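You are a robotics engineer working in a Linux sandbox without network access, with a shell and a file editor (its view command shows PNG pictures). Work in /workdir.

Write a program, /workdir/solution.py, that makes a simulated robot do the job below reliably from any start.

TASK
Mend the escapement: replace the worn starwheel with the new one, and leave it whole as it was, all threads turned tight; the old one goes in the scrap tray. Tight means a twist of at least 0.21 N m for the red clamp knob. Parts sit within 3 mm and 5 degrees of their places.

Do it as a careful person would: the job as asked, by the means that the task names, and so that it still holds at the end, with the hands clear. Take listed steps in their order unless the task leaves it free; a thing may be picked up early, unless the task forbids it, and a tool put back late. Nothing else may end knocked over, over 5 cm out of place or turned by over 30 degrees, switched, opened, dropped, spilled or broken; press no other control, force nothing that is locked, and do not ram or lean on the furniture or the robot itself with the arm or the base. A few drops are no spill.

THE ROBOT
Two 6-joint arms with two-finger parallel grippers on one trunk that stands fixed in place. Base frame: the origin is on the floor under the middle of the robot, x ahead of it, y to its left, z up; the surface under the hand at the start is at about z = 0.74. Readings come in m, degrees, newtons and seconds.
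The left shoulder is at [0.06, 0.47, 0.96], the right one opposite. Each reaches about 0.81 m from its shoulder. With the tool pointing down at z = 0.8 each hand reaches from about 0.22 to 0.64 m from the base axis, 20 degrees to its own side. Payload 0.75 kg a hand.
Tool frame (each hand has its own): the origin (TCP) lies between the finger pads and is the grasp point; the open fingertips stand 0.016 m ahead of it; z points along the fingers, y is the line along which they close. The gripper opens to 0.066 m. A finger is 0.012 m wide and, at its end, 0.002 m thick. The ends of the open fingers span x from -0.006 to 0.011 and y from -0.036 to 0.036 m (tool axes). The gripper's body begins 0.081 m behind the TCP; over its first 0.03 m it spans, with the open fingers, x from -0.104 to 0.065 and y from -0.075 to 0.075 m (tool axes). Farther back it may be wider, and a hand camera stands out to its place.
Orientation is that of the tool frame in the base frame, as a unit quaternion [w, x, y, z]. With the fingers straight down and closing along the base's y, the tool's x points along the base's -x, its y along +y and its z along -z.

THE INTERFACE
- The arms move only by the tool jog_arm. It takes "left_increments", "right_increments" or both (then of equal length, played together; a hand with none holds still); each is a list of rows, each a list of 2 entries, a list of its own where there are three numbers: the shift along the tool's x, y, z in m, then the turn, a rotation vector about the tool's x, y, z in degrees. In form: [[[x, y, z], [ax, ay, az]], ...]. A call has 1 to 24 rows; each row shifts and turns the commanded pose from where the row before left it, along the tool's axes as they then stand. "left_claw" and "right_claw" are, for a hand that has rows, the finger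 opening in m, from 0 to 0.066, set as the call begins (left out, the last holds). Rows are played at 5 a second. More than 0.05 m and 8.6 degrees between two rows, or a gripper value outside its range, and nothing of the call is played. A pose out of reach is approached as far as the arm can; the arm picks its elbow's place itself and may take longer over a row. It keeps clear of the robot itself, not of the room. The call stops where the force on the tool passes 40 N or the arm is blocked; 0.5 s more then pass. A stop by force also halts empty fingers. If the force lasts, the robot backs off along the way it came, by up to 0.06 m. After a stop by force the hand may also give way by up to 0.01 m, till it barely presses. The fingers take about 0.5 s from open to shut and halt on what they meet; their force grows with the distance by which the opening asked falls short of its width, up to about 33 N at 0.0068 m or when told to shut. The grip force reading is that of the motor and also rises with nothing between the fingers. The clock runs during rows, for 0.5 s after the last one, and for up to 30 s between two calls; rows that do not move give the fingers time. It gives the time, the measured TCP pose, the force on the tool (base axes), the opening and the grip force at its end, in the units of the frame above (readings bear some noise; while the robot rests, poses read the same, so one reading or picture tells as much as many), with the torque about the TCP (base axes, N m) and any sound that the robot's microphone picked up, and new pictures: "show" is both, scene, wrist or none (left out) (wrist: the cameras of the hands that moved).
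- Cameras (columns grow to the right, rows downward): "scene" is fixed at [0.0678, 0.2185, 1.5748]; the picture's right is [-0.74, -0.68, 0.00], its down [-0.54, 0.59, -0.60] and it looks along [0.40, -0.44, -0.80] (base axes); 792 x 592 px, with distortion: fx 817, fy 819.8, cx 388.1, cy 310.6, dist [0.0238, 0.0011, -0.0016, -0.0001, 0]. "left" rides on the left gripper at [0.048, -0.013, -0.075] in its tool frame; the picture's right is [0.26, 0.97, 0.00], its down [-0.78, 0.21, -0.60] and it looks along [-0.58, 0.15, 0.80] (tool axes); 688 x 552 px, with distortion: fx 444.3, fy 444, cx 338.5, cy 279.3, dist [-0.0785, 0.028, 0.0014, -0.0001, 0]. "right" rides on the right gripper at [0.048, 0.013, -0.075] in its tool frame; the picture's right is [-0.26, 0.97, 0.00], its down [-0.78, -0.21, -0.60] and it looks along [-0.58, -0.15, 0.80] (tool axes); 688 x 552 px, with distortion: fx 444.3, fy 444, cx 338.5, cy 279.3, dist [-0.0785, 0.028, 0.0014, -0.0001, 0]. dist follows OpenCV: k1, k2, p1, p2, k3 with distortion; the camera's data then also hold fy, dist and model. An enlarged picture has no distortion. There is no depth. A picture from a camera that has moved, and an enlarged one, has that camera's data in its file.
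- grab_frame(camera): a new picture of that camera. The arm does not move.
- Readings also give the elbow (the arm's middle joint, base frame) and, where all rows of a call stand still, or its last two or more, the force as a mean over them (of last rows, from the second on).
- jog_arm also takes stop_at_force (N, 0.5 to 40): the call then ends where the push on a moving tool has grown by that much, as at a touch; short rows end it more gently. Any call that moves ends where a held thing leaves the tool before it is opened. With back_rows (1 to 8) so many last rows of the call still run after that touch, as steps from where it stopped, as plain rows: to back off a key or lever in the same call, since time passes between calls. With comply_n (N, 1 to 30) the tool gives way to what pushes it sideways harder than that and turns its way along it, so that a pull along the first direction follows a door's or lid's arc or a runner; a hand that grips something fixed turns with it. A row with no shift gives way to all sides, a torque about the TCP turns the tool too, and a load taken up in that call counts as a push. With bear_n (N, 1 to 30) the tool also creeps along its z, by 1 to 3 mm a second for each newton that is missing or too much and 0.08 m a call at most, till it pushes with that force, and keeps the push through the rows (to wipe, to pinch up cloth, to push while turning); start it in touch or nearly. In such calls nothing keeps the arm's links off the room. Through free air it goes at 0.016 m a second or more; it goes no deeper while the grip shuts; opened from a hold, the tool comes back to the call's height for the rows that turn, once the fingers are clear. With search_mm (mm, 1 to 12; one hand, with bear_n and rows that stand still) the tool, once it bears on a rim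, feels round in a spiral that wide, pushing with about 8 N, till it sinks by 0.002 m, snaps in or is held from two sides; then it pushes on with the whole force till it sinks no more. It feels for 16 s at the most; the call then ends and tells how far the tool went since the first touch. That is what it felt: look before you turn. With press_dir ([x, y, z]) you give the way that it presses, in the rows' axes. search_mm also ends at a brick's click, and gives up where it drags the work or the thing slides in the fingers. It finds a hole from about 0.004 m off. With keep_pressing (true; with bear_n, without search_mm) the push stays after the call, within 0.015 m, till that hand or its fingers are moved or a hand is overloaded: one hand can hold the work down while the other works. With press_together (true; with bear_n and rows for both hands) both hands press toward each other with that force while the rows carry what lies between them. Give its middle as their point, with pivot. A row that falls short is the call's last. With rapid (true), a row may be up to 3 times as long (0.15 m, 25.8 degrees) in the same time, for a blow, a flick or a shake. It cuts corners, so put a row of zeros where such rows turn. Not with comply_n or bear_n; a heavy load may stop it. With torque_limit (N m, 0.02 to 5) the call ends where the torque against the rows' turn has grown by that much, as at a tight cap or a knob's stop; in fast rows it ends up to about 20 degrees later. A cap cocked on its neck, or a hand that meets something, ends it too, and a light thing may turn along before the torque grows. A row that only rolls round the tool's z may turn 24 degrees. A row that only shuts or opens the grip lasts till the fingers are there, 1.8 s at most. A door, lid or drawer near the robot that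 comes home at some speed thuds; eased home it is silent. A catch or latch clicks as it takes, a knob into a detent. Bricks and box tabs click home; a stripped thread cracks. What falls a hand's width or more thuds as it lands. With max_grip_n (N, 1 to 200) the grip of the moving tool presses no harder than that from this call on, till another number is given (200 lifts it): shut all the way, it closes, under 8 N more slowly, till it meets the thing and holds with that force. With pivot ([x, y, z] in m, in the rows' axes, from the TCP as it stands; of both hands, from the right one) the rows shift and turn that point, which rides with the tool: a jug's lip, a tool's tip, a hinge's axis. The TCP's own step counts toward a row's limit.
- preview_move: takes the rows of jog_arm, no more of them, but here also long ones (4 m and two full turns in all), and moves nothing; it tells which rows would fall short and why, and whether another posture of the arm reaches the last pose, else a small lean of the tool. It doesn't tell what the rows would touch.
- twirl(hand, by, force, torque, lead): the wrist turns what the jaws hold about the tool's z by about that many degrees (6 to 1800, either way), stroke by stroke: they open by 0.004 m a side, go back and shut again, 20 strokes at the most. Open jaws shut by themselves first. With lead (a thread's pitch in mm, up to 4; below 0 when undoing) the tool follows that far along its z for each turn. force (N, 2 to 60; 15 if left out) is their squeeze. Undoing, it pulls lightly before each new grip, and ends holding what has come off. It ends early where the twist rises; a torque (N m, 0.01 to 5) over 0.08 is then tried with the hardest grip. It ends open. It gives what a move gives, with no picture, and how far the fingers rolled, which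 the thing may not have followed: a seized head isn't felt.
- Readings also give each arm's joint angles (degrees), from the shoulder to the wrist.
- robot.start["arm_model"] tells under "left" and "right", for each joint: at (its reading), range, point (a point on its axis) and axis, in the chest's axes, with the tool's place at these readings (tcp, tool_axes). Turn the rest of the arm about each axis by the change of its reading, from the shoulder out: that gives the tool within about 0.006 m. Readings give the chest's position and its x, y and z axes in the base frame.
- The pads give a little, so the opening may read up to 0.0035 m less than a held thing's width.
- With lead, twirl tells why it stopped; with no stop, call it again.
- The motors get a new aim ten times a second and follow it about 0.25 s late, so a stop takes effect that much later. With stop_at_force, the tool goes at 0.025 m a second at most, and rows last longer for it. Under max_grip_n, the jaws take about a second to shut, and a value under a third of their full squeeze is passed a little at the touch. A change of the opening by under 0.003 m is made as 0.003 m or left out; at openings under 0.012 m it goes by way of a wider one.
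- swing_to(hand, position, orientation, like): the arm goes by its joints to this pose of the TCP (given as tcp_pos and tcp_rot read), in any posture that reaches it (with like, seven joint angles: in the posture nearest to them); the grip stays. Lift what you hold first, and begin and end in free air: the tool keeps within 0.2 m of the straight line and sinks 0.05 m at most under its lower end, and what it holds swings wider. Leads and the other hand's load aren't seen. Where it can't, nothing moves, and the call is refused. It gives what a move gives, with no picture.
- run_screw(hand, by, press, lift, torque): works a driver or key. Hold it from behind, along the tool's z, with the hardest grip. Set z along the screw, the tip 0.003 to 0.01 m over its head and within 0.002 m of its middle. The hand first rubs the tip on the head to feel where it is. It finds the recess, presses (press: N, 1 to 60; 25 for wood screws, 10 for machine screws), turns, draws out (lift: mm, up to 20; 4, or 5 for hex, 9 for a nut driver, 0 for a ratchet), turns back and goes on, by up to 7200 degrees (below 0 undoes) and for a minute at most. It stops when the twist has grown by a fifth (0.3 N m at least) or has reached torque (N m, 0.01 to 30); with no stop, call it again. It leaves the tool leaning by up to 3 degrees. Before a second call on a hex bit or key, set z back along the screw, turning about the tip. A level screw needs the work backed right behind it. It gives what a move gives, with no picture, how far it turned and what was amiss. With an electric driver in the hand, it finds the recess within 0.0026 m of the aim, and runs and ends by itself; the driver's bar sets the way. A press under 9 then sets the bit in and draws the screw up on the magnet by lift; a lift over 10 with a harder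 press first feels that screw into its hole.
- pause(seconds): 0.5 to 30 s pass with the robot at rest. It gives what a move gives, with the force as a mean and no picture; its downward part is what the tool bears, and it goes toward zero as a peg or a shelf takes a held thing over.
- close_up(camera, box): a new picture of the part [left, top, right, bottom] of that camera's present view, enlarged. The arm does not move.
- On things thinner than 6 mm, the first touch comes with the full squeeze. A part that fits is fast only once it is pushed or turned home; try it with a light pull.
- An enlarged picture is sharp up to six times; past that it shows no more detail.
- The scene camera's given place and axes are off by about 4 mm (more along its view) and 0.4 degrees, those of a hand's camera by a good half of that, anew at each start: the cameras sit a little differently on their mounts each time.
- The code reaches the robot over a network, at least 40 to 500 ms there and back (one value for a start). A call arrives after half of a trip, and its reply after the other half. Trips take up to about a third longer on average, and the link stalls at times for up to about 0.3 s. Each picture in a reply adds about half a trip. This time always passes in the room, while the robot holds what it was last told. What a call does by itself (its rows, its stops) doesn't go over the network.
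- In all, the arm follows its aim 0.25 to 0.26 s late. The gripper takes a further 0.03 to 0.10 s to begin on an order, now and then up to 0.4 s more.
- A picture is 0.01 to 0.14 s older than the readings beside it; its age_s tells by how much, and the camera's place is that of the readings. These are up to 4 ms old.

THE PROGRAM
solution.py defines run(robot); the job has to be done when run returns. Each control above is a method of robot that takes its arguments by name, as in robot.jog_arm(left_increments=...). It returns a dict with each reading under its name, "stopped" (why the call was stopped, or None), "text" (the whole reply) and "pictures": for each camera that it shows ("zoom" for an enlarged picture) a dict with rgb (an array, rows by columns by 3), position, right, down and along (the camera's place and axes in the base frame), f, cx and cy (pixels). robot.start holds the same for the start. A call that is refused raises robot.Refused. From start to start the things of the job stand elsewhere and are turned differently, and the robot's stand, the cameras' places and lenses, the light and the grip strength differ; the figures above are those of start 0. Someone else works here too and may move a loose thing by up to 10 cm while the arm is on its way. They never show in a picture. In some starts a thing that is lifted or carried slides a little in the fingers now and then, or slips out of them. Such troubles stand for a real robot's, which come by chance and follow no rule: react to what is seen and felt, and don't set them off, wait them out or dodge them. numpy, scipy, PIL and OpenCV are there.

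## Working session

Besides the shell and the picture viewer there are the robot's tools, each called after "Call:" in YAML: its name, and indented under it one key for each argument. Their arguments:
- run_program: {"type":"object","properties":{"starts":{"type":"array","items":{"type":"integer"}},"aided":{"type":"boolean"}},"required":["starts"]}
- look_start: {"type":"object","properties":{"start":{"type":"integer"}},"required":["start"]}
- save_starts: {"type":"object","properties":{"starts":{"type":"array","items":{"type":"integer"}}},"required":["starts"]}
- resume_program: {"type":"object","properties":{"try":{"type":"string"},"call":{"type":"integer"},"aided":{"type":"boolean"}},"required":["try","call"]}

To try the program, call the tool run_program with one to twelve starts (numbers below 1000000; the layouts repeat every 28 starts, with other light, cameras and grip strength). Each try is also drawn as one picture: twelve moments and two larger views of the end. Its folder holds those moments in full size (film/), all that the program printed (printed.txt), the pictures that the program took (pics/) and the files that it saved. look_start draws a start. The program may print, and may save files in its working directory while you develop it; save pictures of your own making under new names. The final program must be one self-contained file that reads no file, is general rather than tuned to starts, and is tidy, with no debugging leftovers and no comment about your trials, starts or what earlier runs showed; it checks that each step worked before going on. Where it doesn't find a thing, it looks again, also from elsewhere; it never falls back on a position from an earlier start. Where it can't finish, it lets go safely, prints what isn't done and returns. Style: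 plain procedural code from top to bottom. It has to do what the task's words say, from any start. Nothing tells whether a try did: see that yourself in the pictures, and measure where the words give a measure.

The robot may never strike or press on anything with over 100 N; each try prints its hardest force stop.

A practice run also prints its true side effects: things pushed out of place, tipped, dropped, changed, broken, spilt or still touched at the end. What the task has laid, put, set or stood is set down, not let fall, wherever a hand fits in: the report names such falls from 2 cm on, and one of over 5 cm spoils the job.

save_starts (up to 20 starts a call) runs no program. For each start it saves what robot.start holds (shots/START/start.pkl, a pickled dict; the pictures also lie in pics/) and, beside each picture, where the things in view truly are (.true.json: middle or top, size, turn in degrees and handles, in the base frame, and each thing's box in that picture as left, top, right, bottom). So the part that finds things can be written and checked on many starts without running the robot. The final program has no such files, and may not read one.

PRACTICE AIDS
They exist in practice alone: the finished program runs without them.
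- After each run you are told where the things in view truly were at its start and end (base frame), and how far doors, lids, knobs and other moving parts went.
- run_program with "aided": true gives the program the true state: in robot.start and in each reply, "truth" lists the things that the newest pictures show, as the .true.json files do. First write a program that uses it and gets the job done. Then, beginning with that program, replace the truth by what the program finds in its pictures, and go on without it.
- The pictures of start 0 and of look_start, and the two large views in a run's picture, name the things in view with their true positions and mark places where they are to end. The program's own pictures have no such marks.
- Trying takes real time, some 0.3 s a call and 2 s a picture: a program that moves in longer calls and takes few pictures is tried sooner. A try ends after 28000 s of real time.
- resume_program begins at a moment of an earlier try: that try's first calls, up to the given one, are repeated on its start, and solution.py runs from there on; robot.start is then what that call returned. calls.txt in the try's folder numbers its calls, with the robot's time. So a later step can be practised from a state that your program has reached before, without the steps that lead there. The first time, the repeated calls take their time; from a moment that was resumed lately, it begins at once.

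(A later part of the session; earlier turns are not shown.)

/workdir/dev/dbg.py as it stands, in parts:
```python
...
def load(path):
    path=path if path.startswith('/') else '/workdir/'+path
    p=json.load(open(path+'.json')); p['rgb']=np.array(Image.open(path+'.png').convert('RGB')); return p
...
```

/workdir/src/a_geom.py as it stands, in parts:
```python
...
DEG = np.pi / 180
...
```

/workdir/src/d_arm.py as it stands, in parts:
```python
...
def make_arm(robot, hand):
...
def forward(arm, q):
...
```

```bash
cd /workdir; cat src/f_survey.py src/g_hands.py
```

```text
# ---------------------------------------------------------------- getting about and finding things


CELL = 0.0025
GRID = np.stack(np.meshgrid(np.arange(0.1, 0.7, CELL), np.arange(-0.45, 0.5, CELL), TABLE, indexing='ij'), -1)[:, :, 0]


def gap_to(job, name, points):
    """The distance from points to a thing's footprint, seen from above."""
    size, p = np.array(PARTS[name]['size'][:2]), np.abs(carry(inv(level(job['at'][name], TABLE)), points)[..., :2])
    return np.linalg.norm(p, axis=-1) - size[0] if size[0] == size[1] else np.linalg.norm((p - size).clip(0), axis=-1)


def span_of(name, W):
    """The lowest and the highest that a thing reaches."""
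    heights = carry(W, PARTS[name]['body']['edges'][:, :3])[:, 2]
    return heights.min(), heights.max()


def part_pose(arm):
    return tool(arm) @ arm['hold']


def travel(arm, goal):
    if not move(arm, goal):
        raise Setback(f"the {arm['hand']} hand met something on its way")


def go(job, arm, goal):
    """Up, across and down: over everything on the way, and no higher than that needs."""
    here, load = tool(arm), arm['load']
    if np.linalg.norm((goal - here)[:2, 3]) > 0.015 or np.linalg.norm(way_to(here, goal)[3:]) > 20 * DEG:
        path = np.linspace(here[:3, 3], goal[:3, 3], 20)
        width, hang = 0.07, 0.03
        if load:
            width, hang = PARTS[load]['size'][1] + 0.02, max(T[2, 3] - span_of(load, T @ arm['hold'])[0] for T in (here, goal))
        tops = [span_of(name, T)[1] for name, T in job['at'].items() if gap_to(job, name, path).min() < width]
        height = max([TABLE + 0.025, *tops]) + hang + 0.014
        for via in (here, goal):
            if via[2, 3] < height - 0.003:
                travel(arm, raised(via, height - via[2, 3]))
            elif via is goal and here[2, 3] > goal[2, 3] + 0.05:
                travel(arm, raised(via, 0.03))
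    travel(arm, goal)


def park(job, arm):
    if not arm['parked']:
        go(job, arm, hand_pose((0.25, 0.34 * arm['side'], TABLE + 0.25), -50 * arm['side']))
        arm['parked'] = True


def call_in(job, arm):
    """One hand works at a time; the other waits aside."""
    park(job, job['arms'][arm is job['arms'][0]])
    arm['parked'] = False


def scene_view(job):
    for arm in job['arms']:
        park(job, arm)
    return dict(job['robot'].grab_frame(camera='scene')['pictures']['scene']), job['scene'], None


def hand_view(job, arm, T):
    call_in(job, arm)
    go(job, arm, T)
    grip(arm, OPEN, show='wrist')
    calibrate(arm)
    if HOUSING in job['at'] and sight_housing(job, arm):
        map_table(job, picture(arm), camera(arm))
    return picture(arm), camera(arm), arm


def near_views(job, point):
    """Pictures from above a point, each with its camera's pose and its arm."""
    for arm in sorted(job['arms'], key=lambda arm: (arm['parked'], -arm['side'] * point[1])):
        for by, height in ((0, 0.12), (60, 0.11), (-60, 0.11), (0, 0.19)):
            T = hand_pose((*point[:2], TABLE + height), bearing(arm, point) + by) @ shift(0.2 * height, 0, 0)
            if strain(arm, raised(T, -0.03)) < np.inf:
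                yield hand_view(job, arm, T)


def wide_views(job):
    """Pictures of the whole table: the fixed camera's, then the hands' from high above."""
    yield scene_view(job)
    for x, y, yaw in ((0.28, 0.06, -10), (0.28, 0.24, -10), (0.42, 0.2, -90)):
        for arm in job['arms']:
            yield hand_view(job, arm, hand_pose((x, y * arm['side'], TABLE + 0.22), yaw * arm['side'], -8))


def candidates(job, name, pic, C, z):
    """The places of the patches of a thing's colour, those nearest to its last place first."""
    part, near = PARTS[name], job['at'].get(name, job['at'].get(HOUSING, shift(0.4, 0, 0)))[:3, 3]
    places = [p for p, area in patches(pic, C, part['hue'], z + part['size'][2] / 2) if 0.15 < area / part['area'] < 2.5 and np.linalg.norm((p - near)[:2]) < 0.45]
    return [shift(p[0], p[1], z) for p in sorted(places, key=lambda p: np.linalg.norm((p - near)[:2]))[:4]]


def find_housing(job, first):
    body = whole_shape(job)
    for pic, C, arm in chain([(first, job['scene'], None)], wide_views(job)):
        for W in candidates(job, GUARD, pic, C, TABLE + 0.04):
            T0, others = inv(C) @ level(W, TABLE), screens(job, C, [], arm)
            T0 = sweep(pic, body, turned(T0, range(0, 360, 6)), others, pixels(pic, T0, 0.035))[0]
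            seen = fit(pic, body, T0, spread([15] * 3, [4, 4, 6] if arm else [0.5, 0.5, 6]), others)
            note('   find housing', tw(C @ seen['pose']), seen['share'], seen['count'])  # DEV
            if seen['share'] > 0.45 and seen['count'] > 150:
                W = job['at'][HOUSING] = level(C @ seen['pose'], TABLE)
                job['at'].update({name: seat_of(job, name) for name in seated(job)})
                if not arm:
                    job['scene'] = shift(*(W - C @ seen['pose'])[:3, 3]) @ C
                return
    raise RuntimeError('the escapement was not found')


def spot(job, name, pic, C, arm):
    """Look for a thing at every patch of its colour; note where it is, and what it rests on."""
    part, others, finds = PARTS[name], screens(job, C, [name], arm), []
    loose = arm and name != TRAY
    for z in (TABLE, TABLE + 0.035) if loose else (TABLE,):
        for W in candidates(job, name, pic, C, z):
            if z == TABLE or gap_to(job, HOUSING, W[:3, 3]) < 0.02:
                poses = turned(inv(C) @ W, np.arange(0, part['period'] / len(part['twins']), 6))
                T0 = sweep(pic, part['body'], poses, others, pixels(pic, poses[0], 0.004 + 0.5 * part['size'][1]))[0]
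                finds.append(fit_part(pic, name, T0, spread([15] * 3, [12] * 3) if loose else spread([8, 8, 6], [2, 2, 10]), others, 0.004 if loose else 0))
                note('   spot', name, tw(C @ finds[-1]['pose']), finds[-1]['share'], finds[-1]['count'])  # DEV
    finds = [seen for seen in finds if seen['share'] > 0.6 and seen['count'] > 50]
    if not finds:
        return False
    W = C @ max(finds, key=lambda seen: seen['count'])['pose']
    if name in job['at']:
        off = yaw_of(W) - yaw_of(job['at'][name])
        W = W @ turn('z', wrapped(off, part['period']) - off)
    job['at'][name], job['place'][name] = resting(job, name, W) if loose else (level(W, TABLE), ON_TABLE)
    return True


def resting(job, name, W):
    """What a part at this pose rests on, and its pose made true to that."""
    off = to_twist(inv(seat_of(job, name)) @ W)
    if tilt_of(W) < 4 and np.hypot(*off[:2]) < 0.002 and -0.002 < off[2] < (0.009 if name == KNOB else 0.002):
        return level(W, W[2, 3]), SEATED
    if tilt_of(W) < 4 and W[2, 3] < TRAY_FLOOR + 0.005 and TRAY in job['at'] and gap_to(job, TRAY, W[:3, 3]) == 0:
        return level(W, TRAY_FLOOR), IN_TRAY
    if tilt_of(W) < 3 and abs(W[2, 3] - TABLE) < 0.003:
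        return level(W, TABLE), ON_TABLE
    return W, ASTRAY


def find(job, name):
    views = [near_views(job, job['at'][name][:3, 3])] if name in job['at'] else []
    if not any(spot(job, name, *view) for group in views + [wide_views(job)] for view in group):
        raise RuntimeError(f'the {name} was not found')


def map_table(job, pic, C):
    """Mark the cells in which a picture shows the plain table top that surrounds the housing."""
    X = carry(inv(C), GRID.reshape(-1, 3))
    uv = project(pic, X).reshape(*GRID.shape[:2], 2).astype(np.float32)
    _, saturation, bright = cv2.split(cv2.remap(colours(pic), uv, None, cv2.INTER_NEAREST))
    bright = cv2.GaussianBlur(bright, (0, 0), 0.8)
    ring = (np.abs(gap_to(job, HOUSING, GRID) - 0.04) < 0.02) & (saturation < 0.15) & (bright > 0.6)
    if ring.sum() > 300:
        bright /= np.median(bright[ring])
        even = cv2.morphologyEx(bright, cv2.MORPH_GRADIENT, np.ones((3, 3))) < 0.1
        plain = even & (saturation < 0.15) & (np.abs(bright - 1) < 0.3) & (X[:, 2] > 0.05).reshape(even.shape)
        labels = cv2.connectedComponents(plain.astype(np.uint8), connectivity=4)[1]
        touching = np.bincount(labels[ring & plain], minlength=labels.max() + 1) > 40
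        job['table'] |= cv2.morphologyEx(touching[labels].astype(np.uint8), cv2.MORPH_CLOSE, np.ones((5, 5))) > 0


def look_round(job, pic):
    """The fixed camera tells where the table is bare, and whether something on it has been moved."""
    map_table(job, pic, job['scene'])
    for name in [name for name, place in job['place'].items() if place == ON_TABLE]:
        last = job['at'].get(name)
        if spot(job, name, pic, job['scene'], None) and last is not None and not 0.015 < np.linalg.norm((job['at'][name] - last)[:2, 3]) < 0.2:
            job['at'][name] = last


def free_spots(job, name):
    """Level poses on the bare table with room for a part and the fingers, the handiest first."""
    W, size = job['at'][HOUSING], PARTS[name]['size']
    room = cv2.distanceTransform(job['table'].astype(np.uint8), cv2.DIST_L2, 5) * CELL + 0.008
    for other in job['at']:
        if other != name:
            room = np.minimum(room, gap_to(job, other, GRID) - 0.006)
    spots = []
    for yaw in (0, 90, -90) if name == GUARD else (0,):
        along = np.round((W @ turn('z', yaw))[:2, 1] * (size[1] - size[0]) / CELL).astype(int)
        spare = np.min([np.roll(room, k * along, (0, 1)) for k in (-1, 0, 1)], 0) - size[0] - 0.016
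        cost = np.linalg.norm(GRID - W[:3, 3], axis=-1) + 0.6 * (GRID[..., 0] - W[0, 3] + 0.05).clip(0) - 3 * spare.clip(None, 0.015) + abs(yaw) / 3000
        fits, facing = spare[::4, ::4] > 0, turn('z', yaw_of(W) + yaw)
        spots += [(c, shift(*p) @ facing) for c, p in zip(cost[::4, ::4][fits], GRID[::4, ::4][fits])]
    return [T for _, T in sorted(spots, key=lambda item: item[0])]

# ---------------------------------------------------------------- handling


def opening_for(name):
    return min(OPEN, PARTS[name]['width'] + 0.015)


def holding(arm, name):
    return abs(arm['gap'] - PARTS[name]['width'] + 0.001) < 0.003 and not arm['slipped']


def grasp_pose(name, W, yaw, lean):
    x, z, height = PARTS[name]['hold']
    tipped = from_twist(np.r_[carry(W, [0, 0, height]), unit(np.cross((0, 0, 1), W[:3, 2])) * tilt_of(W) * DEG])
    return tipped @ hand_pose((0, 0, 0), yaw, lean) @ shift(-x, 0, -z)


def crowding(job, name, T):
    """How many points of the open hand come within 2 mm of the table or of another thing."""
    half = opening_for(name) / 2
    corners = [(x, side * (half + y), z) for side in (1, -1) for x in (-0.03, 0, 0.03) for y, z in ((0.045, -0.04), (0.042, -0.081))]
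    corners += [(x, y, -0.081) for x in (-0.104, 0.065) for y in (-0.075, 0, 0.075)]
    points = carry(T, np.vstack([fingers_shape(2 * half)['edges'][::6, :3], corners]))
    near = points[:, 2] < TABLE + 0.001
    for other, W in job['at'].items():
        if other != name and (other != TRAY or gap_to(job, TRAY, T[:3, 3]) > 0):
            P = carry(inv(W), points)
            near |= np.any([(P @ planes[:, :3].T < planes[:, 3] + 0.002).all(1) for planes in PARTS[other]['body']['solids']], 0)
    return near.sum()


def grasps(job, name, W, crowded=True):
    """The ways to take a part at W: their cost, arm, yaw and lean, and the tool's pose on the part."""
    ways = []
    for arm in job['arms']:
        yaws = yaw_of(W) + np.array([90, -90]) if name == GUARD else bearing(arm, W[:3, 3]) + np.arange(-75, 76, 15)
        for yaw, lean in [(yaw, lean) for yaw in yaws for lean in ((0, 5, 10, 15) if name in (WORN, NEW) else (0,))]:
            T = grasp_pose(name, W, yaw, lean)
            if strain(arm, T) < np.inf:
                ways.append((strain(arm, T) + (2 * crowding(job, name, T) if crowded else 0), arm, yaw, lean, inv(W) @ T))
    return ways


def easiest(ways, goals):
    """The arm, yaw and lean of the easiest grasp that also reaches one of the goals; None if there is none."""
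    costs = [cost + strain(arm, np.array(goals) @ T).min() for cost, arm, _, _, T in ways]
    return ways[np.argmin(costs)][1:4] if costs and min(costs) < np.inf else None


def take_hold(job, arm, name, yaw, lean):
    """Come down on a part in steps, looking at each, and shut the fingers on it."""
    call_in(job, arm)
    first, place = job['at'][name], job['place'][name]

    def goal(height):
        W = job['at'][name]
        return grasp_pose(name, W, yaw + wrapped(yaw_of(W) - yaw_of(first)) * (name == GUARD), lean) @ shift(0, 0, -height)
    go(job, arm, raised(goal(0), 0.06))
    grip(arm, opening_for(name), show='wrist')
    calibrate(arm)
    for height in (0.035, 0.022, 0, None):
        anchored = sight_housing(job, arm)
        if not sight(job, arm, name) and not (anchored and place == SEATED and name != KNOB):
            raise Setback(f'the {name} is not where it was')
        if np.linalg.norm((job['at'][name] - first)[:2, 3]) > 0.03:
            raise Setback(f'the {name} has been moved')
        if height is not None:
            settle(arm, goal(height), 2 * MM if height else 1 * MM)
    note('   grasp miss', way_to(tool(arm), goal(0))[:3] / MM)  # DEV
    if np.linalg.norm((tool(arm) - goal(0))[:3, 3]) > 0.004:
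        raise Setback(f'the fingers did not get round the {name}')
    shut_on(job, arm, name)


def shut_on(job, arm, name):
    grip(arm, 0)
    say(arm, '   gripped')  # DEV
    if not holding(arm, name):
        raise Setback(f'the fingers missed the {name}')
    arm['hold'] = inv(tool(arm)) @ job['at'][name]
    arm['hold'][1, 3] -= carry(arm['hold'], [0, 0, PARTS[name]['hold'][2]])[1]


def lift(job, arm, name):
    by = 0.012 + (PARTS[name]['entry'] if job['place'][name] == SEATED and name != KNOB else 0)
    arm['load'], start = name, tool(arm)
    del job['at'][name], job['place'][name]
    for height in (0.4 * by, by):
        move(arm, raised(start, height), pace=0.006, free=False)
        say(arm, '   lifted')  # DEV
    sight_housing(job, arm)
    check_load(job, arm)


def check_load(job, arm):
    if not holding(arm, arm['load']) or not sight_load(job, arm):
        raise Setback(f"the {arm['load']} is not in the fingers as it should be")


def lower(arm, goal):
    """Down past a pose until something bears the load; gives how far above the pose that was."""
    for past in (0.004, 0.008, 0.012, 0.016):
        move(arm, raised(goal, -past), pace=0.006, free=False)
        above = tool(arm)[2, 3] - goal[2, 3]
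        note('      lower', past, way_to(tool(arm), goal)[:3] / MM, arm['reply'][arm['hand'] + '_force'])  # DEV
        if above + past > 0.003:
            break
    relax(arm)
    return above


def let_go(job, arm, name, W, place):
    job['at'][name], job['place'][name], arm['load'] = W, place, None
    grip(arm, opening_for(name))
    move(arm, tool(arm) @ shift(0, 0, -0.035), pace=0.012, show='wrist')
    sight_housing(job, arm)
    if not sight(job, arm, name):
        raise Setback(f'the {name} is not seen {place}')


def nearest_goal(arm, goals):
    costs = strain(arm, np.array(goals) @ inv(arm['hold']))
    if costs.min() == np.inf:
        raise Setback(f"the {arm['load']} is held so that its place is out of reach")
    return goals[costs.argmin()]


def set_down(job, arm, W, place):
    if place == IN_TRAY:
        go(job, arm, raised(W @ inv(arm['hold']), 0.042))
        if not sight(job, arm, TRAY):
            raise Setback(f'the {TRAY} is not where it was')
        W = shift(*(job['at'][TRAY] - W)[:2, 3], 0) @ W
    go(job, arm, raised(W @ inv(arm['hold']), 0.025))
    sight_housing(job, arm)
    check_load(job, arm)
    settle(arm, raised(W @ inv(arm['hold']), 0.010), 3 * MM)
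    if lower(arm, W @ inv(arm['hold'])) > 0.009:
        raise Setback(f"something is in the way under the {arm['load']}")
    let_go(job, arm, arm['load'], level(part_pose(arm), W[2, 3]), place)


def aim_for(arm, W):
    """The tool's pose that brings the held part to W. The knob is turned by the wrist, so there the hand stays plumb."""
    T = W @ inv(arm['hold'])
    if arm['load'] == KNOB:
        T = hand_pose(T[:3, 3], yaw_of(T @ DOWN))
        T = shift(*(W - T @ arm['hold'])[:3, 3]) @ T
    return T


def off_seat(arm, seat):
    """How far the held part's holes are beside their pegs, and how high it is above its seat."""
    miss = to_twist(inv(seat) @ part_pose(arm))
    lever = {KNOB: 0, GUARD: 0.044}.get(arm['load'], 0.006)
    return np.hypot(abs(miss[0]) + lever * abs(miss[5]), miss[1]), miss[2]


def look_at_both(job, arm):
    sight_housing(job, arm)
    check_load(job, arm)


def insert(job, arm, seat):
    """Hover over the pegs until the camera shows the holes in line, then go down; where it lands on them, try again beside that."""
    name, entry = arm['load'], PARTS[arm['load']]['entry']
    go(job, arm, aim_for(arm, raised(seat, entry + 0.014)))
    look_at_both(job, arm)
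    for dx, dy in ((0, 0), (0, 0), (0.7, 0), (-0.7, 0), (0, 0.7), (0, -0.7)):
        aim = seat @ shift(dx * MM, dy * MM, 0)
        for _ in range(4):
            settle(arm, aim_for(arm, raised(aim, entry + 0.004)), 0.7 * MM)
            look_at_both(job, arm)
            note('   hover', np.array(off_seat(arm, aim)) / MM, tw(inv(seat) @ part_pose(arm)))  # DEV
            if off_seat(arm, aim)[0] < 0.7 * MM:
                break
        for height in np.arange(entry + 0.001, -0.007, -0.003):
            move(arm, aim_for(arm, raised(aim, height)), pace=0.003, free=False, wiggle=1)
            note('      down', height / MM, tw(inv(seat) @ part_pose(arm)), arm['reply'][arm['hand'] + '_force'])  # DEV
            if off_seat(arm, seat)[1] - height > 0.0045:
                break
        look_at_both(job, arm)
        note('   stopped', tw(inv(seat) @ part_pose(arm)))  # DEV
        home = off_seat(arm, seat)[1] < (entry - 0.001 if name == KNOB else 0.0015)
        relax(arm)
        if home:
            return
        move(arm, raised(tool(arm), entry + 0.004 - off_seat(arm, seat)[1]), pace=0.004, free=False)
    raise Setback(f'the {name} does not go home')
```

```bash
cd /workdir; cat src/h_task.py; cat dev/build.py dev/ed.py dev/digest.py dev/dbg.py dev/all.py
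```

```text
# ---------------------------------------------------------------- the job


STROKE = 160
FIRM, ENOUGH = 0.38, 0.30


def regrip_knob(job, arm, to):
    relax(arm)
    grip(arm, opening_for(KNOB))
    roll(arm, to, show='wrist')
    sight_housing(job, arm)
    if not sight(job, arm, KNOB):
        raise Setback(f'the {KNOB} is not seen on its stud')
    note('   knob height', (job['at'][KNOB] - seat_of(job, KNOB))[:3, 3] / MM)  # DEV
    settle(arm, grasp_pose(KNOB, job['at'][KNOB], yaw_of(tool(arm) @ DOWN), 0), 1 * MM)
    shut_on(job, arm, KNOB)


def knob_height(job):
    return job['at'][KNOB][2, 3] - seat_of(job, KNOB)[2, 3]


def comes_off(arm):
    start = tool(arm)
    move(arm, raised(start, 0.006), pace=0.003, free=False)
    note('   rise', (tool(arm) - start)[:3, 3] / MM, arm['reply'][arm['hand'] + '_force'])  # DEV
    return tool(arm)[2, 3] - start[2, 3] > 0.0025


def unscrew(job, arm):
    for _ in range(14):
        roll(arm, STROKE)
        if knob_height(job) > 0.003 and comes_off(arm):
            return
        regrip_knob(job, arm, -STROKE)
    raise Setback(f'the {KNOB} does not come off')


def twist_on(arm):
    return arm['reply'][arm['hand'] + '_wrist_torque'][2]


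def tighten(arm):
    """Turn on in short steps while reading the twist; gives the most that it reached."""
    peak, loaded = 0, 0
    while peak < FIRM and loaded < 40 and roll_of(arm) > -STROKE:
        slack = twist_on(arm) < 0.1
        play(arm, turned(arm['aim'], [3, 6] if slack and peak < 0.1 else [2]), still=2)
        peak, loaded = max(peak, twist_on(arm)), loaded + (not slack)
        note('      twist', roll_of(arm), twist_on(arm), arm['gap'])  # DEV
    return peak


def screw_home(job, arm):
    """Stroke by stroke, the camera following the knob down its thread, until it is tight on the guard."""
    for stroke in range(14):
        height = knob_height(job)
        if stroke > 3 and height > 0.006:
            break
        if height > 0.005:
            play(arm, [raised(arm['aim'], -0.002)])
        free = roll(arm, -STROKE, 6 if height < 0.0016 else 23, torque_limit=0.15)
        say(arm, '   stroke')  # DEV
        peak = 0 if free else tighten(arm)
        if peak > ENOUGH:
            relax(arm)
            let_go(job, arm, KNOB, raised(seat_of(job, KNOB), max(0, height - 0.0005)), SEATED)
            note('   TIGHT', peak, knob_height(job) / MM)  # DEV
            job['tight'] = knob_height(job) < 0.0015
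            if job['tight']:
                return print(f'The {KNOB} was turned tight with {peak:.2f} N m.')
            take_hold(job, arm, KNOB, bearing(arm, job['at'][KNOB][:3, 3]), 0)
            break
        regrip_knob(job, arm, STROKE)
    unscrew(job, arm)
    lift(job, arm, KNOB)
    raise Setback(f'the {KNOB} did not run down its thread')


def goals_for(job, name, place):
    if place == IN_TRAY:
        return turned(level(job['at'][TRAY], TRAY_FLOOR), range(0, 360, 15))
    return turned(seat_of(job, name), range(0, 360, {NEW: 90, GUARD: 360, KNOB: 15}[name]))


def way_by_table(job, name, ways, onward=None):
    """A grasp and the poses at a free spot of the table that it reaches, and from which the onward goals can be reached."""
    empty = not any(arm['load'] for arm in job['arms'])
    for _ in chain([None], wide_views(job) if empty else []):
        for W in free_spots(job, name):
            goals = turned(W, [0] if name == GUARD else range(0, 360, 15))
            way = easiest(ways, goals)
            if way and (not onward or easiest(grasps(job, name, W, False), onward)):
                return way, goals
    raise RuntimeError(f'there is no room within reach for the {name}')


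def set_aside(job, arm):
    name = arm['load']
    move(arm, raised(tool(arm), 0.02), pace=0.006, free=False)
    _, goals = way_by_table(job, name, [(0, arm, 0, 0, inv(arm['hold']))])
    set_down(job, arm, nearest_goal(arm, goals), ON_TABLE)


def transfer(job, name, place):
    """Take a part to its place; if no hand reaches both ends, to a spot of the table from which one does."""
    look_round(job, scene_view(job)[0])
    for lost in [other for other in job['place'] if other not in job['at']]:
        find(job, lost)
    ways = grasps(job, name, job['at'][name])
    goals = None if place == ON_TABLE else goals_for(job, name, place)
    way = goals and easiest(ways, goals)
    if not way:
        (way, goals), place = way_by_table(job, name, ways, goals), ON_TABLE
    arm, yaw, lean = way
    note('PLAN', name, place, arm['hand'], yaw, lean, tw(goals[0]))  # DEV
    take_hold(job, arm, name, yaw, lean)
    if name == KNOB and job['place'][KNOB] == SEATED:
        if place == SEATED:
            return screw_home(job, arm)
        job['tight'] = False
        unscrew(job, arm)
    lift(job, arm, name)
    check(job, name + ' held')  # DEV
    W = nearest_goal(arm, goals)
    if place != SEATED:
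        return set_down(job, arm, W, place)
    insert(job, arm, W)
    check(job, name + ' in')  # DEV
    if name != KNOB:
        return let_go(job, arm, name, W, SEATED)
    job['at'][KNOB], job['place'][KNOB], arm['load'] = level(part_pose(arm), part_pose(arm)[2, 3]), SEATED, None
    screw_home(job, arm)


def recover(job, name):
    """After a setback: empty the fingers, draw them clear, and find the part again."""
    for arm in job['arms']:
        if arm['load'] and holding(arm, arm['load']):
            set_aside(job, arm)
        elif not arm['parked']:
            if arm['load']:
                job['at'][arm['load']], job['place'][arm['load']] = part_pose(arm), ASTRAY
            arm['load'], arm['slipped'] = None, False
            grip(arm, min(OPEN, arm['gap'] + 0.014))
            move(arm, raised(tool(arm), 0.04), pace=0.012)
            find(job, name)


def done(job, name, place):
    return job['place'].get(name) == place and ((name, place) != (KNOB, SEATED) or job['tight'])


def bring(job, name, place):
    shaken = False
    for _ in range(10):
        try:
            if shaken:
                recover(job, name)
                shaken = False
                check(job, 'recovered')  # DEV
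            if done(job, name, place):
                return
            transfer(job, name, place)
            check(job, name + ' ' + job['place'][name])  # DEV
        except Setback as setback:
            print(f'Trying again: {setback}.')
            check(job, 'setback')  # DEV
            shaken = True
    raise RuntimeError(f'the {name} could not be put {place}')


def inspect(job):
    unseen = [NEW, GUARD, KNOB]
    for _, _, arm in near_views(job, job['at'][HOUSING][:3, 3]):
        unseen = [name for name in unseen if not sight(job, arm, name)]
        if not unseen:
            return
    raise RuntimeError(f"the {' and the '.join(unseen)} could not be seen in place")


def withdraw(job, arm):
    """Whatever is still held is lowered until it rests; then the hand opens and goes aside."""
    if arm['load'] and holding(arm, arm['load']):
        drop = span_of(arm['load'], part_pose(arm))[0] - TABLE + 0.008
        move(arm, raised(tool(arm), -drop), pace=0.005, free=False, stop_at_force=15)
    arm['load'] = None
    if not arm['parked']:
        grip(arm, min(OPEN, arm['gap'] + 0.014))
        move(arm, raised(tool(arm), 0.03), pace=0.012)
        park(job, arm)


STEPS = [(KNOB, ON_TABLE), (GUARD, ON_TABLE), (WORN, IN_TRAY), (NEW, SEATED), (GUARD, SEATED), (KNOB, SEATED)]


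def run(robot):
    job = {'robot': robot, 'arms': [make_arm(robot, hand) for hand in ('left', 'right')], 'at': {}, 'tight': True,
           'place': {KNOB: SEATED, GUARD: SEATED, WORN: SEATED, NEW: ON_TABLE, TRAY: ON_TABLE},
           'scene': stated_pose(robot.start['pictures']['scene']), 'table': np.zeros(GRID.shape[:2], bool)}
    begin(job)  # DEV
    try:
        first = dict(robot.start['pictures']['scene'])
        find_housing(job, first)
        look_round(job, first)
        for name, place in STEPS:
            bring(job, name, place)
        inspect(job)
        print('The escapement is mended.')
    except (Setback, RuntimeError, robot.Refused) as trouble:
        print(f'Stopped: {trouble}.')
        for name, place in STEPS[2:]:
            if not done(job, name, place):
                print(f"Not done: the {name} is not {'tight ' * (name == KNOB)}{place}.")
    for arm in sorted(job['arms'], key=lambda arm: arm['parked']):
        try:
            withdraw(job, arm)
        except (Setback, robot.Refused) as trouble:
            print(f"The {arm['hand']} hand could not be taken aside: {trouble}.")
    finish(job)  # DEV
import sys, glob
# build.py [final] [task file]
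final = 'final' in sys.argv
task = [a for a in sys.argv[1:] if a.endswith('.py')]
files = sorted(f for f in glob.glob('/workdir/src/[a-z]_*.py'))
text = ''.join(open(f).read() for f in files)
if final:
    text = ''.join(l for l in text.splitlines(True) if not l.rstrip().endswith('# DEV'))
else:
    text += open('/workdir/src/dev_hooks.py').read() + ''.join('\n' + open(t).read() for t in task)
state = [a for a in sys.argv[1:] if a.endswith('.pkl')]
if state:
    import base64, zlib
    text += f'''
import base64, zlib
def restore(robot):
    job = pickle.loads(zlib.decompress(base64.b64decode({base64.b64encode(zlib.compress(open(state[0], "rb").read()))!r})))
    job['robot'] = robot; begin(job); COUNT[0] = {int(state[0].split('_')[-1][:-4])}
    for arm in job['arms']:
        if arm['hand'] + '_tcp_pos' in robot.start: take_reading(arm, robot.start)
        else: take_reading(arm, job['robot'].pause(seconds=0.5))
    return job
'''
open('/workdir/solution.py', 'w').write(text)
compile(text, 'solution.py', 'exec')
print(len(text.splitlines()), 'lines')
def sub(path, old, new, count=1):
    path='/workdir/src/'+path
    s=open(path).read(); assert old in s, (path, old); open(path,'w').write(s.replace(old,new,count))
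import sys,re,glob,collections
import numpy as np
for d in sorted(sum([glob.glob(f'/workdir/runs/{a}*') for a in sys.argv[1:]],[]), key=lambda d:(d.split('/')[-1][:3],int(d.split('start')[-1]))):
    L=open(d+'/printed.txt').read().split('\n')
    sh=collections.defaultdict(list)
    for l in L:
        m=re.match(r'\s+see ([\d.]+) (.*?) \[(.*)\] ([\d.]+) (\d+) ?(BAD)?',l)
        if m and not m[6]: sh[m[2].replace(' starwheel','').replace('red clamp ','').replace('yellow ','')].append(float(m[4]))
    print('##',d.split('/')[-1],' '.join(f'{k}:{min(v):.2f}' for k,v in sh.items()),'| hovers',sum('hover' in l for l in L),'stops',[re.sub(r'\s+',' ',l)[8:] for l in L if l.startswith('   stopped')])
    print('   plans',[' '.join(re.match(r'PLAN (\w+) .* (?:on|in) the (\w+) (\w+) (\S+) (\S+)',l).groups()) for l in L if l.startswith('PLAN')])
    bad=[l for l in L if 'BAD' in l]
    if bad: print('   BAD:',[' '.join(re.match(r'\s+see ([\d.]+) (.*?) \[.*\] ([\d.]+ \d+)',l).groups()) for l in bad][:14])
    for l in L:
        if ('!!' in l and 'torque grew' not in l) or l.startswith(('Trying','Stopped','Not done','Traceback','The ')) or 'Error' in l: print('  ',l.strip()[:190])
import json, pickle
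from PIL import Image
def load(path):
    path=path if path.startswith('/') else '/workdir/'+path
    p=json.load(open(path+'.json')); p['rgb']=np.array(Image.open(path+'.png').convert('RGB')); return p
def overlay(pic, items, scale=2, crop=None, others=()):
    img=cv2.resize(pic['rgb'],None,fx=scale,fy=scale,interpolation=cv2.INTER_CUBIC)
    for body,T in items:
        oth=[(b,t,0.0) for b,t in items if b is not body]+list(others)
        k,uv,n,tone,sure=seen_edges(pic,body,T,oth,True)
        if not len(k): continue
        off,st=find_steps(pic,uv,n,tone,2)
        for (u,v),o,s in zip(uv,off,st):
            c=(0,255,0) if abs(o)<1 and s>5 else (255,0,255)
            cv2.circle(img,(int(round(((u+.5)*scale-.5)*16)),int(round(((v+.5)*scale-.5)*16))),16,c,-1,cv2.LINE_AA,4)
    if crop: img=img[int(crop[1]*scale):int(crop[3]*scale),int(crop[0]*scale):int(crop[2]*scale)]
    return img
def save(imgs,cols=2,path='/tmp/a.png'):
    h=max(i.shape[0] for i in imgs); w=max(i.shape[1] for i in imgs); rows=(len(imgs)+cols-1)//cols
    W=np.zeros((rows*h,cols*w,3),np.uint8)
    for k,i in enumerate(imgs): W[k//cols*h:k//cols*h+i.shape[0],k%cols*w:k%cols*w+i.shape[1]]=i
    Image.fromarray(W).save(path)
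def tw(T):
    v=to_twist(T); return np.round(np.r_[v[:3]*1000,np.degrees(v[3:])],2)
np.set_printoptions(precision=2,suppress=True,linewidth=200)
import glob
def run_log(run):
    d=pickle.load(open(f'/workdir/runs/{run}/log.pkl','rb')); metas=[(f[:-5],json.load(open(f))) for f in sorted(glob.glob(f'/workdir/runs/{run}/pics/*.json')) if 'true' not in f]
    for e in d['log']:
        m=[f for f,j in metas if f.endswith(e['hand']) and np.allclose(j['position'],e['position'],atol=1e-6) and abs(j.get('age_s',0)-e['age'])<1e-6]
        e['file']=m[0] if m else None
    return d
import glob as _g
for _f in sorted(_g.glob('/workdir/src/[a-z]_*.py')): exec(compile(open(_f).read(),_f,'exec'))
exec(open('/workdir/src/dev_hooks.py').read()); exec(open('/workdir/dev/dbg.py').read())
```

```bash
cd /workdir; cat > /tmp/r.py <<'E'
exec(open('/workdir/dev/all.py').read())
class R: pass
r=R(); r.start=pickle.load(open('shots/5/start.pkl','rb'))
m=r.start['arm_model']['right']
for k,v in m.items(): print(k, np.array(v))
arm=make_arm(r,'right')
print(arm['point'])
import glob
for s in range(28):
    t=json.load(open(glob.glob(f'shots/{s}/pics/*scene.true.json')[0]))
    if s==0: print(t)
E
python /tmp/r.py; ls shots/5 shots/5/pics; head -30 runs/013_start5/printed.txt
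```

```text
at [50.8   9.75  0.   77.24 -0.11 93.85 50.57]
range [[-175.  175.]
 [-104.   70.]
 [   0.    0.]
 [   2.  178.]
 [-175.  175.]
 [-105.  126.]
 [-175.  175.]]
point [[ 0.06 -0.47 -0.05]
 [ 0.06 -0.47  0.  ]
 [ 0.06 -0.47  0.  ]
 [ 0.13 -0.39  0.29]
 [ 0.26 -0.23  0.3 ]
 [ 0.32 -0.15  0.3 ]
 [ 0.32 -0.15  0.2 ]]
axis [[ 0.    0.    1.  ]
 [-0.77  0.63  0.  ]
 [ 0.    0.    0.  ]
 [-0.77  0.63  0.  ]
 [ 0.63  0.77  0.05]
 [-0.77  0.63 -0.  ]
 [-0.01 -0.01 -1.  ]]
slides [False False False False False False False]
tcp [ 0.32 -0.16  0.1 ]
tool_axes [[-1.   -0.    0.01]
 [-0.    1.   -0.01]
 [-0.01 -0.01 -1.  ]]
[[ 0.06 -0.47  0.91]
 [ 0.06 -0.47  0.96]
 [ 0.13 -0.39  1.25]
 [ 0.26 -0.23  1.26]
 [ 0.32 -0.15  1.26]
 [ 0.32 -0.15  1.16]]
{'time_s': 0.0, 'things': [{'name': 'new starwheel', 'centre': [0.46, 0.106, 0.755], 'size': [0.055, 0.055, 0.03], 'yaw': -98.0, 'tilt': 0, 'foot_top_z': [0.74, 0.77], 'box': [168, 488, 220, 539]}, {'name': 'yellow guard', 'centre': [0.44, -0.03, 0.779], 'size': [0.112, 0.05, 0.011], 'yaw': -90.0, 'tilt': 0, 'foot_top_z': [0.774, 0.785], 'box': [244, 381, 344, 473]}, {'name': 'red clamp knob', 'centre': [0.44, -0.074, 0.797], 'size': [0.029, 0.029, 0.024], 'yaw': -90.0, 'tilt': 0, 'foot_top_z': [0.785, 0.809], 'box': [309, 375, 336, 403]}, {'name': 'worn starwheel', 'centre': [0.44, -0.03, 0.781], 'size': [0.055, 0.055, 0.03], 'yaw': -90.0, 'tilt': 0, 'foot_top_z': [0.766, 0.796], 'box': [280, 408, 320, 450]}, {'name': 'scrap', 'top': [0.462, -0.225, 0.744], 'size': [0.114, 0.094], 'yaw': -118.0}, {'name': 'scrap tray', 'centre': [0.462, -0.225, 0.754], 'size': [0.12, 0.1, 0.028], 'yaw': -118.0, 'tilt': 0, 'foot_top_z': [0.74, 0.768], 'box': [342, 274, 457, 370]}, {'name': 'blue gripper unit', 'centre': [0.529, -0.515, 0.765], 'size':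 [0.041, 0.04, 0.05], 'yaw': 98.0, 'tilt': 0, 'foot_top_z': [0.74, 0.79], 'box': [482, 145, 519, 194]}, {'name': 'black star knob', 'centre': [0.62, -0.515, 0.75], 'size': [0.03, 0.03, 0.02], 'yaw': -90.0, 'tilt': 0, 'foot_top_z': [0.74, 0.76], 'box': [439, 136, 461, 156]}, {'name': 'leaflet', 'centre': [0.744, -0.121, 0.873], 'size': [0.42, 0.193, 0.265], 'yaw': -76.0, 'tilt': 0, 'foot_top_z': [0.74, 1.005], 'box': [-33, -4, 333, 359]}, {'name': 'blue gripper unit', 'centre': [0.531, -0.615, 0.765], 'size': [0.041, 0.04, 0.05], 'yaw': -82.0, 'tilt': 0, 'foot_top_z': [0.74, 0.79], 'box': [521, 113, 558, 158]}, {'name': 'red clamp bar', 'centre': [0.62, -0.61, 0.746], 'size': [0.078, 0.024, 0.011], 'yaw': -95.0, 'tilt': 0, 'foot_top_z': [0.74, 0.751], 'box': [482, 101, 512, 133]}]}
shots/5:
pics
start.pkl

shots/5/pics:
000_left.json
000_left.png
000_left.true.json
000_right.json
000_right.png
000_right.true.json
000_scene.json
000_scene.png
000_scene.true.json
   find housing [445.66  24.56 737.13  -0.19  -0.51   0.29] 0.866 758
   spot new starwheel [385.18 180.36 743.52  -0.14   0.16  37.79] 0.719 153
   spot scrap tray [ 501.96 -169.38  742.83   -0.18   -0.11   97.71] 0.95 114
   spot new starwheel [385.53 180.24 743.13  -0.2    0.2   37.61] 0.754 157
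   spot scrap tray [ 501.94 -169.38  742.82   -0.28   -0.18   97.7 ] 0.942 113
   mount left [ 3.16 -1.56 -2.74  0.13 -0.08 -0.2 ] 0.662 92
   see 15.3 housing [ 6.44  1.53  6.81  1.93 -3.48 -1.33] 0.86 348 
   mount right [ 0.87  1.99  1.45 -0.12  0.11 -0.08] 0.993 142
   see 23.1 housing [-2.64 -0.39 -1.85 -1.03 -1.67  3.09] 0.95 279 
   mount left [ 4.07 -0.94 -5.48  0.09 -0.03  0.04] 0.971 133
   see 29.8 housing [ 2.49 -2.45 -2.8  -0.28  0.46  0.5 ] 0.95 88 
   mount right [ 0.88  1.98  1.44 -0.17  0.15 -0.11] 1.0 143
   see 35.5 housing [0. 0. 0. 0. 0. 0.] 0.0 0 BAD
   mount left [ 4.1  -0.92 -5.6   0.1  -0.04  0.06] 1.0 137
   see 41.9 housing [-0.26  1.07  0.19  0.21  0.37  0.16] 0.93 384 
   mount right [ 0.89  1.97  1.43 -0.19  0.16 -0.13] 0.993 142
   see 48.8 housing [-0.41  0.45  2.78  0.04  0.32 -0.25] 0.96 398 
Stopped: there is no room within reach for the red clamp knob.
Not done: the worn starwheel is not in the tray.
Not done: the new starwheel is not on the housing.
```

```bash
cd /workdir; cat > /tmp/r.py <<'E'
exec(open('/workdir/dev/all.py').read())
class R: pass
import glob
r=R(); r.start=pickle.load(open('shots/5/start.pkl','rb'))
arm=make_arm(r,'right')
for e in (2,5,8,10,12,15,20,25,30,35,40):
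    q=arm['q'].copy(); q[2]=e*DEG
    T=forward(arm,q)[0]; print(e, round(np.linalg.norm(T[:3,3]-0.2*T[:3,2]-arm['point'][1]),4), end='; ')
print()
for s in range(28):
    r=R(); r.start=pickle.load(open(f'shots/{s}/start.pkl','rb'))
    arms=[make_arm(r,h) for h in ('left','right')]
    t=json.load(open(glob.glob(f'shots/{s}/pics/*scene.true.json')[0]))['things']
    d={x['name']:x for x in t}
    out=[]
    for n,z in (('red clamp knob',.808),('yellow guard',.79),('new starwheel',.766),('scrap tray',.77)):
        if n not in d: out.append(n+' ?'); continue
        p=np.r_[d[n]['centre'][:2],z+.2]
        out.append(f"{n.split()[0]} {p[0]:.3f},{p[1]:.3f} "+'/'.join(f"{np.linalg.norm(p-a['point'][1]):.3f}" for a in arms))
    print(s,arms[0]['point'][1].round(3).tolist(),' | '.join(out), d['yellow guard']['yaw'] if 'yellow guard' in d else '')
E
python /tmp/r.py
```

```text
2 0.6038; 5 0.6049; 8 0.6056; 10 0.6058; 12 0.6058; 15 0.6055; 20 0.6041; 25 0.6015; 30 0.5977; 35 0.5929; 40 0.5869; 
0 [0.06, 0.47, 0.96] red 0.440,-0.074 0.665/0.551 | yellow 0.440,-0.030 0.629/0.582 | new 0.460,0.106 0.541/0.701 | scrap 0.462,-0.225 0.803/0.471 -90.0
1 [0.06, 0.47, 0.96] red 0.390,-0.024 0.596/0.557 | yellow 0.390,0.020 0.559/0.592 | new 0.228,0.185 0.331/0.676 | scrap 0.462,-0.189 0.772/0.491 -90.0
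2 [0.06, 0.47, 0.96] red 0.440,-0.124 0.707/0.516 | yellow 0.440,-0.080 0.669/0.545 | new 0.470,0.090 0.559/0.694 | scrap 0.496,-0.322 0.904/0.460 -90.0
3 [0.06, 0.47, 0.96] red 0.390,-0.074 0.638/0.518 | yellow 0.390,-0.030 0.600/0.551 | new 0.234,0.065 0.441/0.563 | scrap 0.374,-0.210 0.749/0.408 -90.0
4 [0.06, 0.47, 0.96] red 0.390,-0.124 0.681/0.481 | yellow 0.390,-0.080 0.642/0.512 | new 0.408,0.091 0.514/0.660 | scrap 0.381,-0.271 0.808/0.378 -90.0
5 [0.06, 0.47, 0.96] red 0.440,-0.024 0.625/0.588 | yellow 0.440,0.020 0.590/0.621 | new 0.385,0.174 0.440/0.721 | scrap 0.497,-0.174 0.778/0.528 -90.0
6 [0.06, 0.47, 0.96] red 0.440,-0.024 0.625/0.588 | yellow 0.440,0.020 0.590/0.621 | new 0.279,0.078 0.449/0.590 | scrap 0.516,-0.191 0.803/0.535 -90.0
7 [0.06, 0.47, 0.96] red 0.390,-0.024 0.596/0.557 | yellow 0.390,0.020 0.559/0.592 | new 0.277,0.152 0.385/0.659 | scrap 0.417,-0.195 0.755/0.451 -90.0
8 [0.06, 0.47, 0.96] red 0.490,0.076 0.585/0.697 | yellow 0.490,0.120 0.555/0.731 | new 0.457,0.286 0.438/0.854 | scrap 0.556,-0.119 0.770/0.608 -90.0
9 [0.06, 0.47, 0.96] red 0.390,0.076 0.516/0.640 | yellow 0.390,0.120 0.482/0.677 | new 0.405,0.264 0.402/0.811 | scrap 0.511,-0.072 0.705/0.602 -90.0
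10 [0.06, 0.47, 0.96] red 0.390,-0.024 0.596/0.557 | yellow 0.390,0.020 0.559/0.592 | new 0.397,0.203 0.430/0.753 | scrap 0.435,-0.208 0.775/0.458 -90.0
11 [0.06, 0.47, 0.96] red 0.440,-0.074 0.665/0.551 | yellow 0.440,-0.030 0.628/0.582 | new 0.454,0.121 0.526/0.710 | scrap 0.433,-0.220 0.784/0.449 -90.0
12 [0.06, 0.47, 0.96] red 0.390,-0.024 0.596/0.557 | yellow 0.390,0.020 0.559/0.592 | new 0.298,-0.095 0.613/0.444 | scrap 0.494,-0.165 0.769/0.531 -90.0
13 [0.06, 0.47, 0.96] red 0.490,0.076 0.585/0.697 | yellow 0.490,0.120 0.555/0.731 | new 0.382,0.275 0.376/0.812 | scrap 0.554,-0.096 0.751/0.620 -90.0
14 [0.06, 0.47, 0.96] red 0.390,-0.024 0.596/0.557 | yellow 0.390,0.020 0.559/0.592 | new 0.306,0.097 0.447/0.618 | scrap 0.524,-0.153 0.777/0.562 -90.0
15 [0.06, 0.47, 0.96] red 0.390,0.076 0.516/0.640 | yellow 0.390,0.120 0.482/0.677 | new 0.403,0.314 0.377/0.856 | scrap 0.402,-0.078 0.646/0.520 -90.0
16 [0.06, 0.47, 0.96] red 0.440,0.026 0.586/0.627 | yellow 0.440,0.070 0.553/0.661 | new 0.510,0.250 0.501/0.849 | scrap 0.498,-0.157 0.765/0.538 -90.0
17 [0.06, 0.47, 0.96] red 0.340,0.026 0.527/0.572 | yellow 0.340,0.070 0.489/0.609 | new 0.292,-0.052 0.571/0.478 | scrap 0.453,-0.097 0.690/0.542 -90.0
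18 [0.06, 0.47, 0.96] red 0.440,-0.124 0.707/0.516 | yellow 0.440,-0.080 0.669/0.545 | new 0.277,-0.016 0.532/0.503 | scrap 0.520,-0.266 0.868/0.503 -90.0
19 [0.06, 0.47, 0.96] red 0.440,-0.074 0.665/0.551 | yellow 0.440,-0.030 0.629/0.582 | new 0.375,0.105 0.482/0.656 | scrap 0.468,-0.224 0.805/0.477 -90.0
20 [0.06, 0.47, 0.96] red 0.440,-0.074 0.665/0.551 | yellow 0.440,-0.030 0.629/0.582 | new 0.478,0.131 0.538/0.732 | scrap 0.429,-0.250 0.809/0.430 -90.0
21 [0.06, 0.47, 0.96] red 0.440,-0.024 0.625/0.588 | yellow 0.440,0.020 0.590/0.621 | new 0.268,0.122 0.405/0.628 | scrap 0.416,-0.206 0.764/0.443 -90.0
22 [0.06, 0.47, 0.96] red 0.440,-0.074 0.665/0.551 | yellow 0.440,-0.030 0.629/0.582 | new 0.301,0.142 0.407/0.658 | scrap tray ? -90.0
23 [0.06, 0.47, 0.96] red 0.440,0.076 0.550/0.667 | yellow 0.440,0.120 0.518/0.702 | new 0.285,0.152 0.390/0.662 | scrap 0.457,-0.082 0.680/0.555 -90.0
24 [0.06, 0.47, 0.96] red 0.340,-0.074 0.614/0.487 | yellow 0.340,-0.030 0.574/0.522 | new 0.432,0.117 0.513/0.695 | scrap 0.342,-0.261 0.784/0.351 -90.0
25 [0.06, 0.47, 0.96] red 0.340,-0.024 0.570/0.529 | yellow 0.340,0.020 0.531/0.565 | new 0.246,0.109 0.406/0.608 | scrap 0.434,-0.184 0.753/0.471 -90.0
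26 [0.06, 0.47, 0.96] red 0.340,-0.074 0.614/0.487 | yellow 0.340,-0.030 0.574/0.522 | new 0.357,0.146 0.440/0.684 | scrap 0.370,-0.219 0.756/0.399 -90.0
27 [0.06, 0.47, 0.96] red 0.440,-0.074 0.665/0.551 | yellow 0.440,-0.030 0.629/0.582 | new 0.551,0.062 0.638/0.724 | scrap 0.500,-0.207 0.807/0.513 -90.0
```

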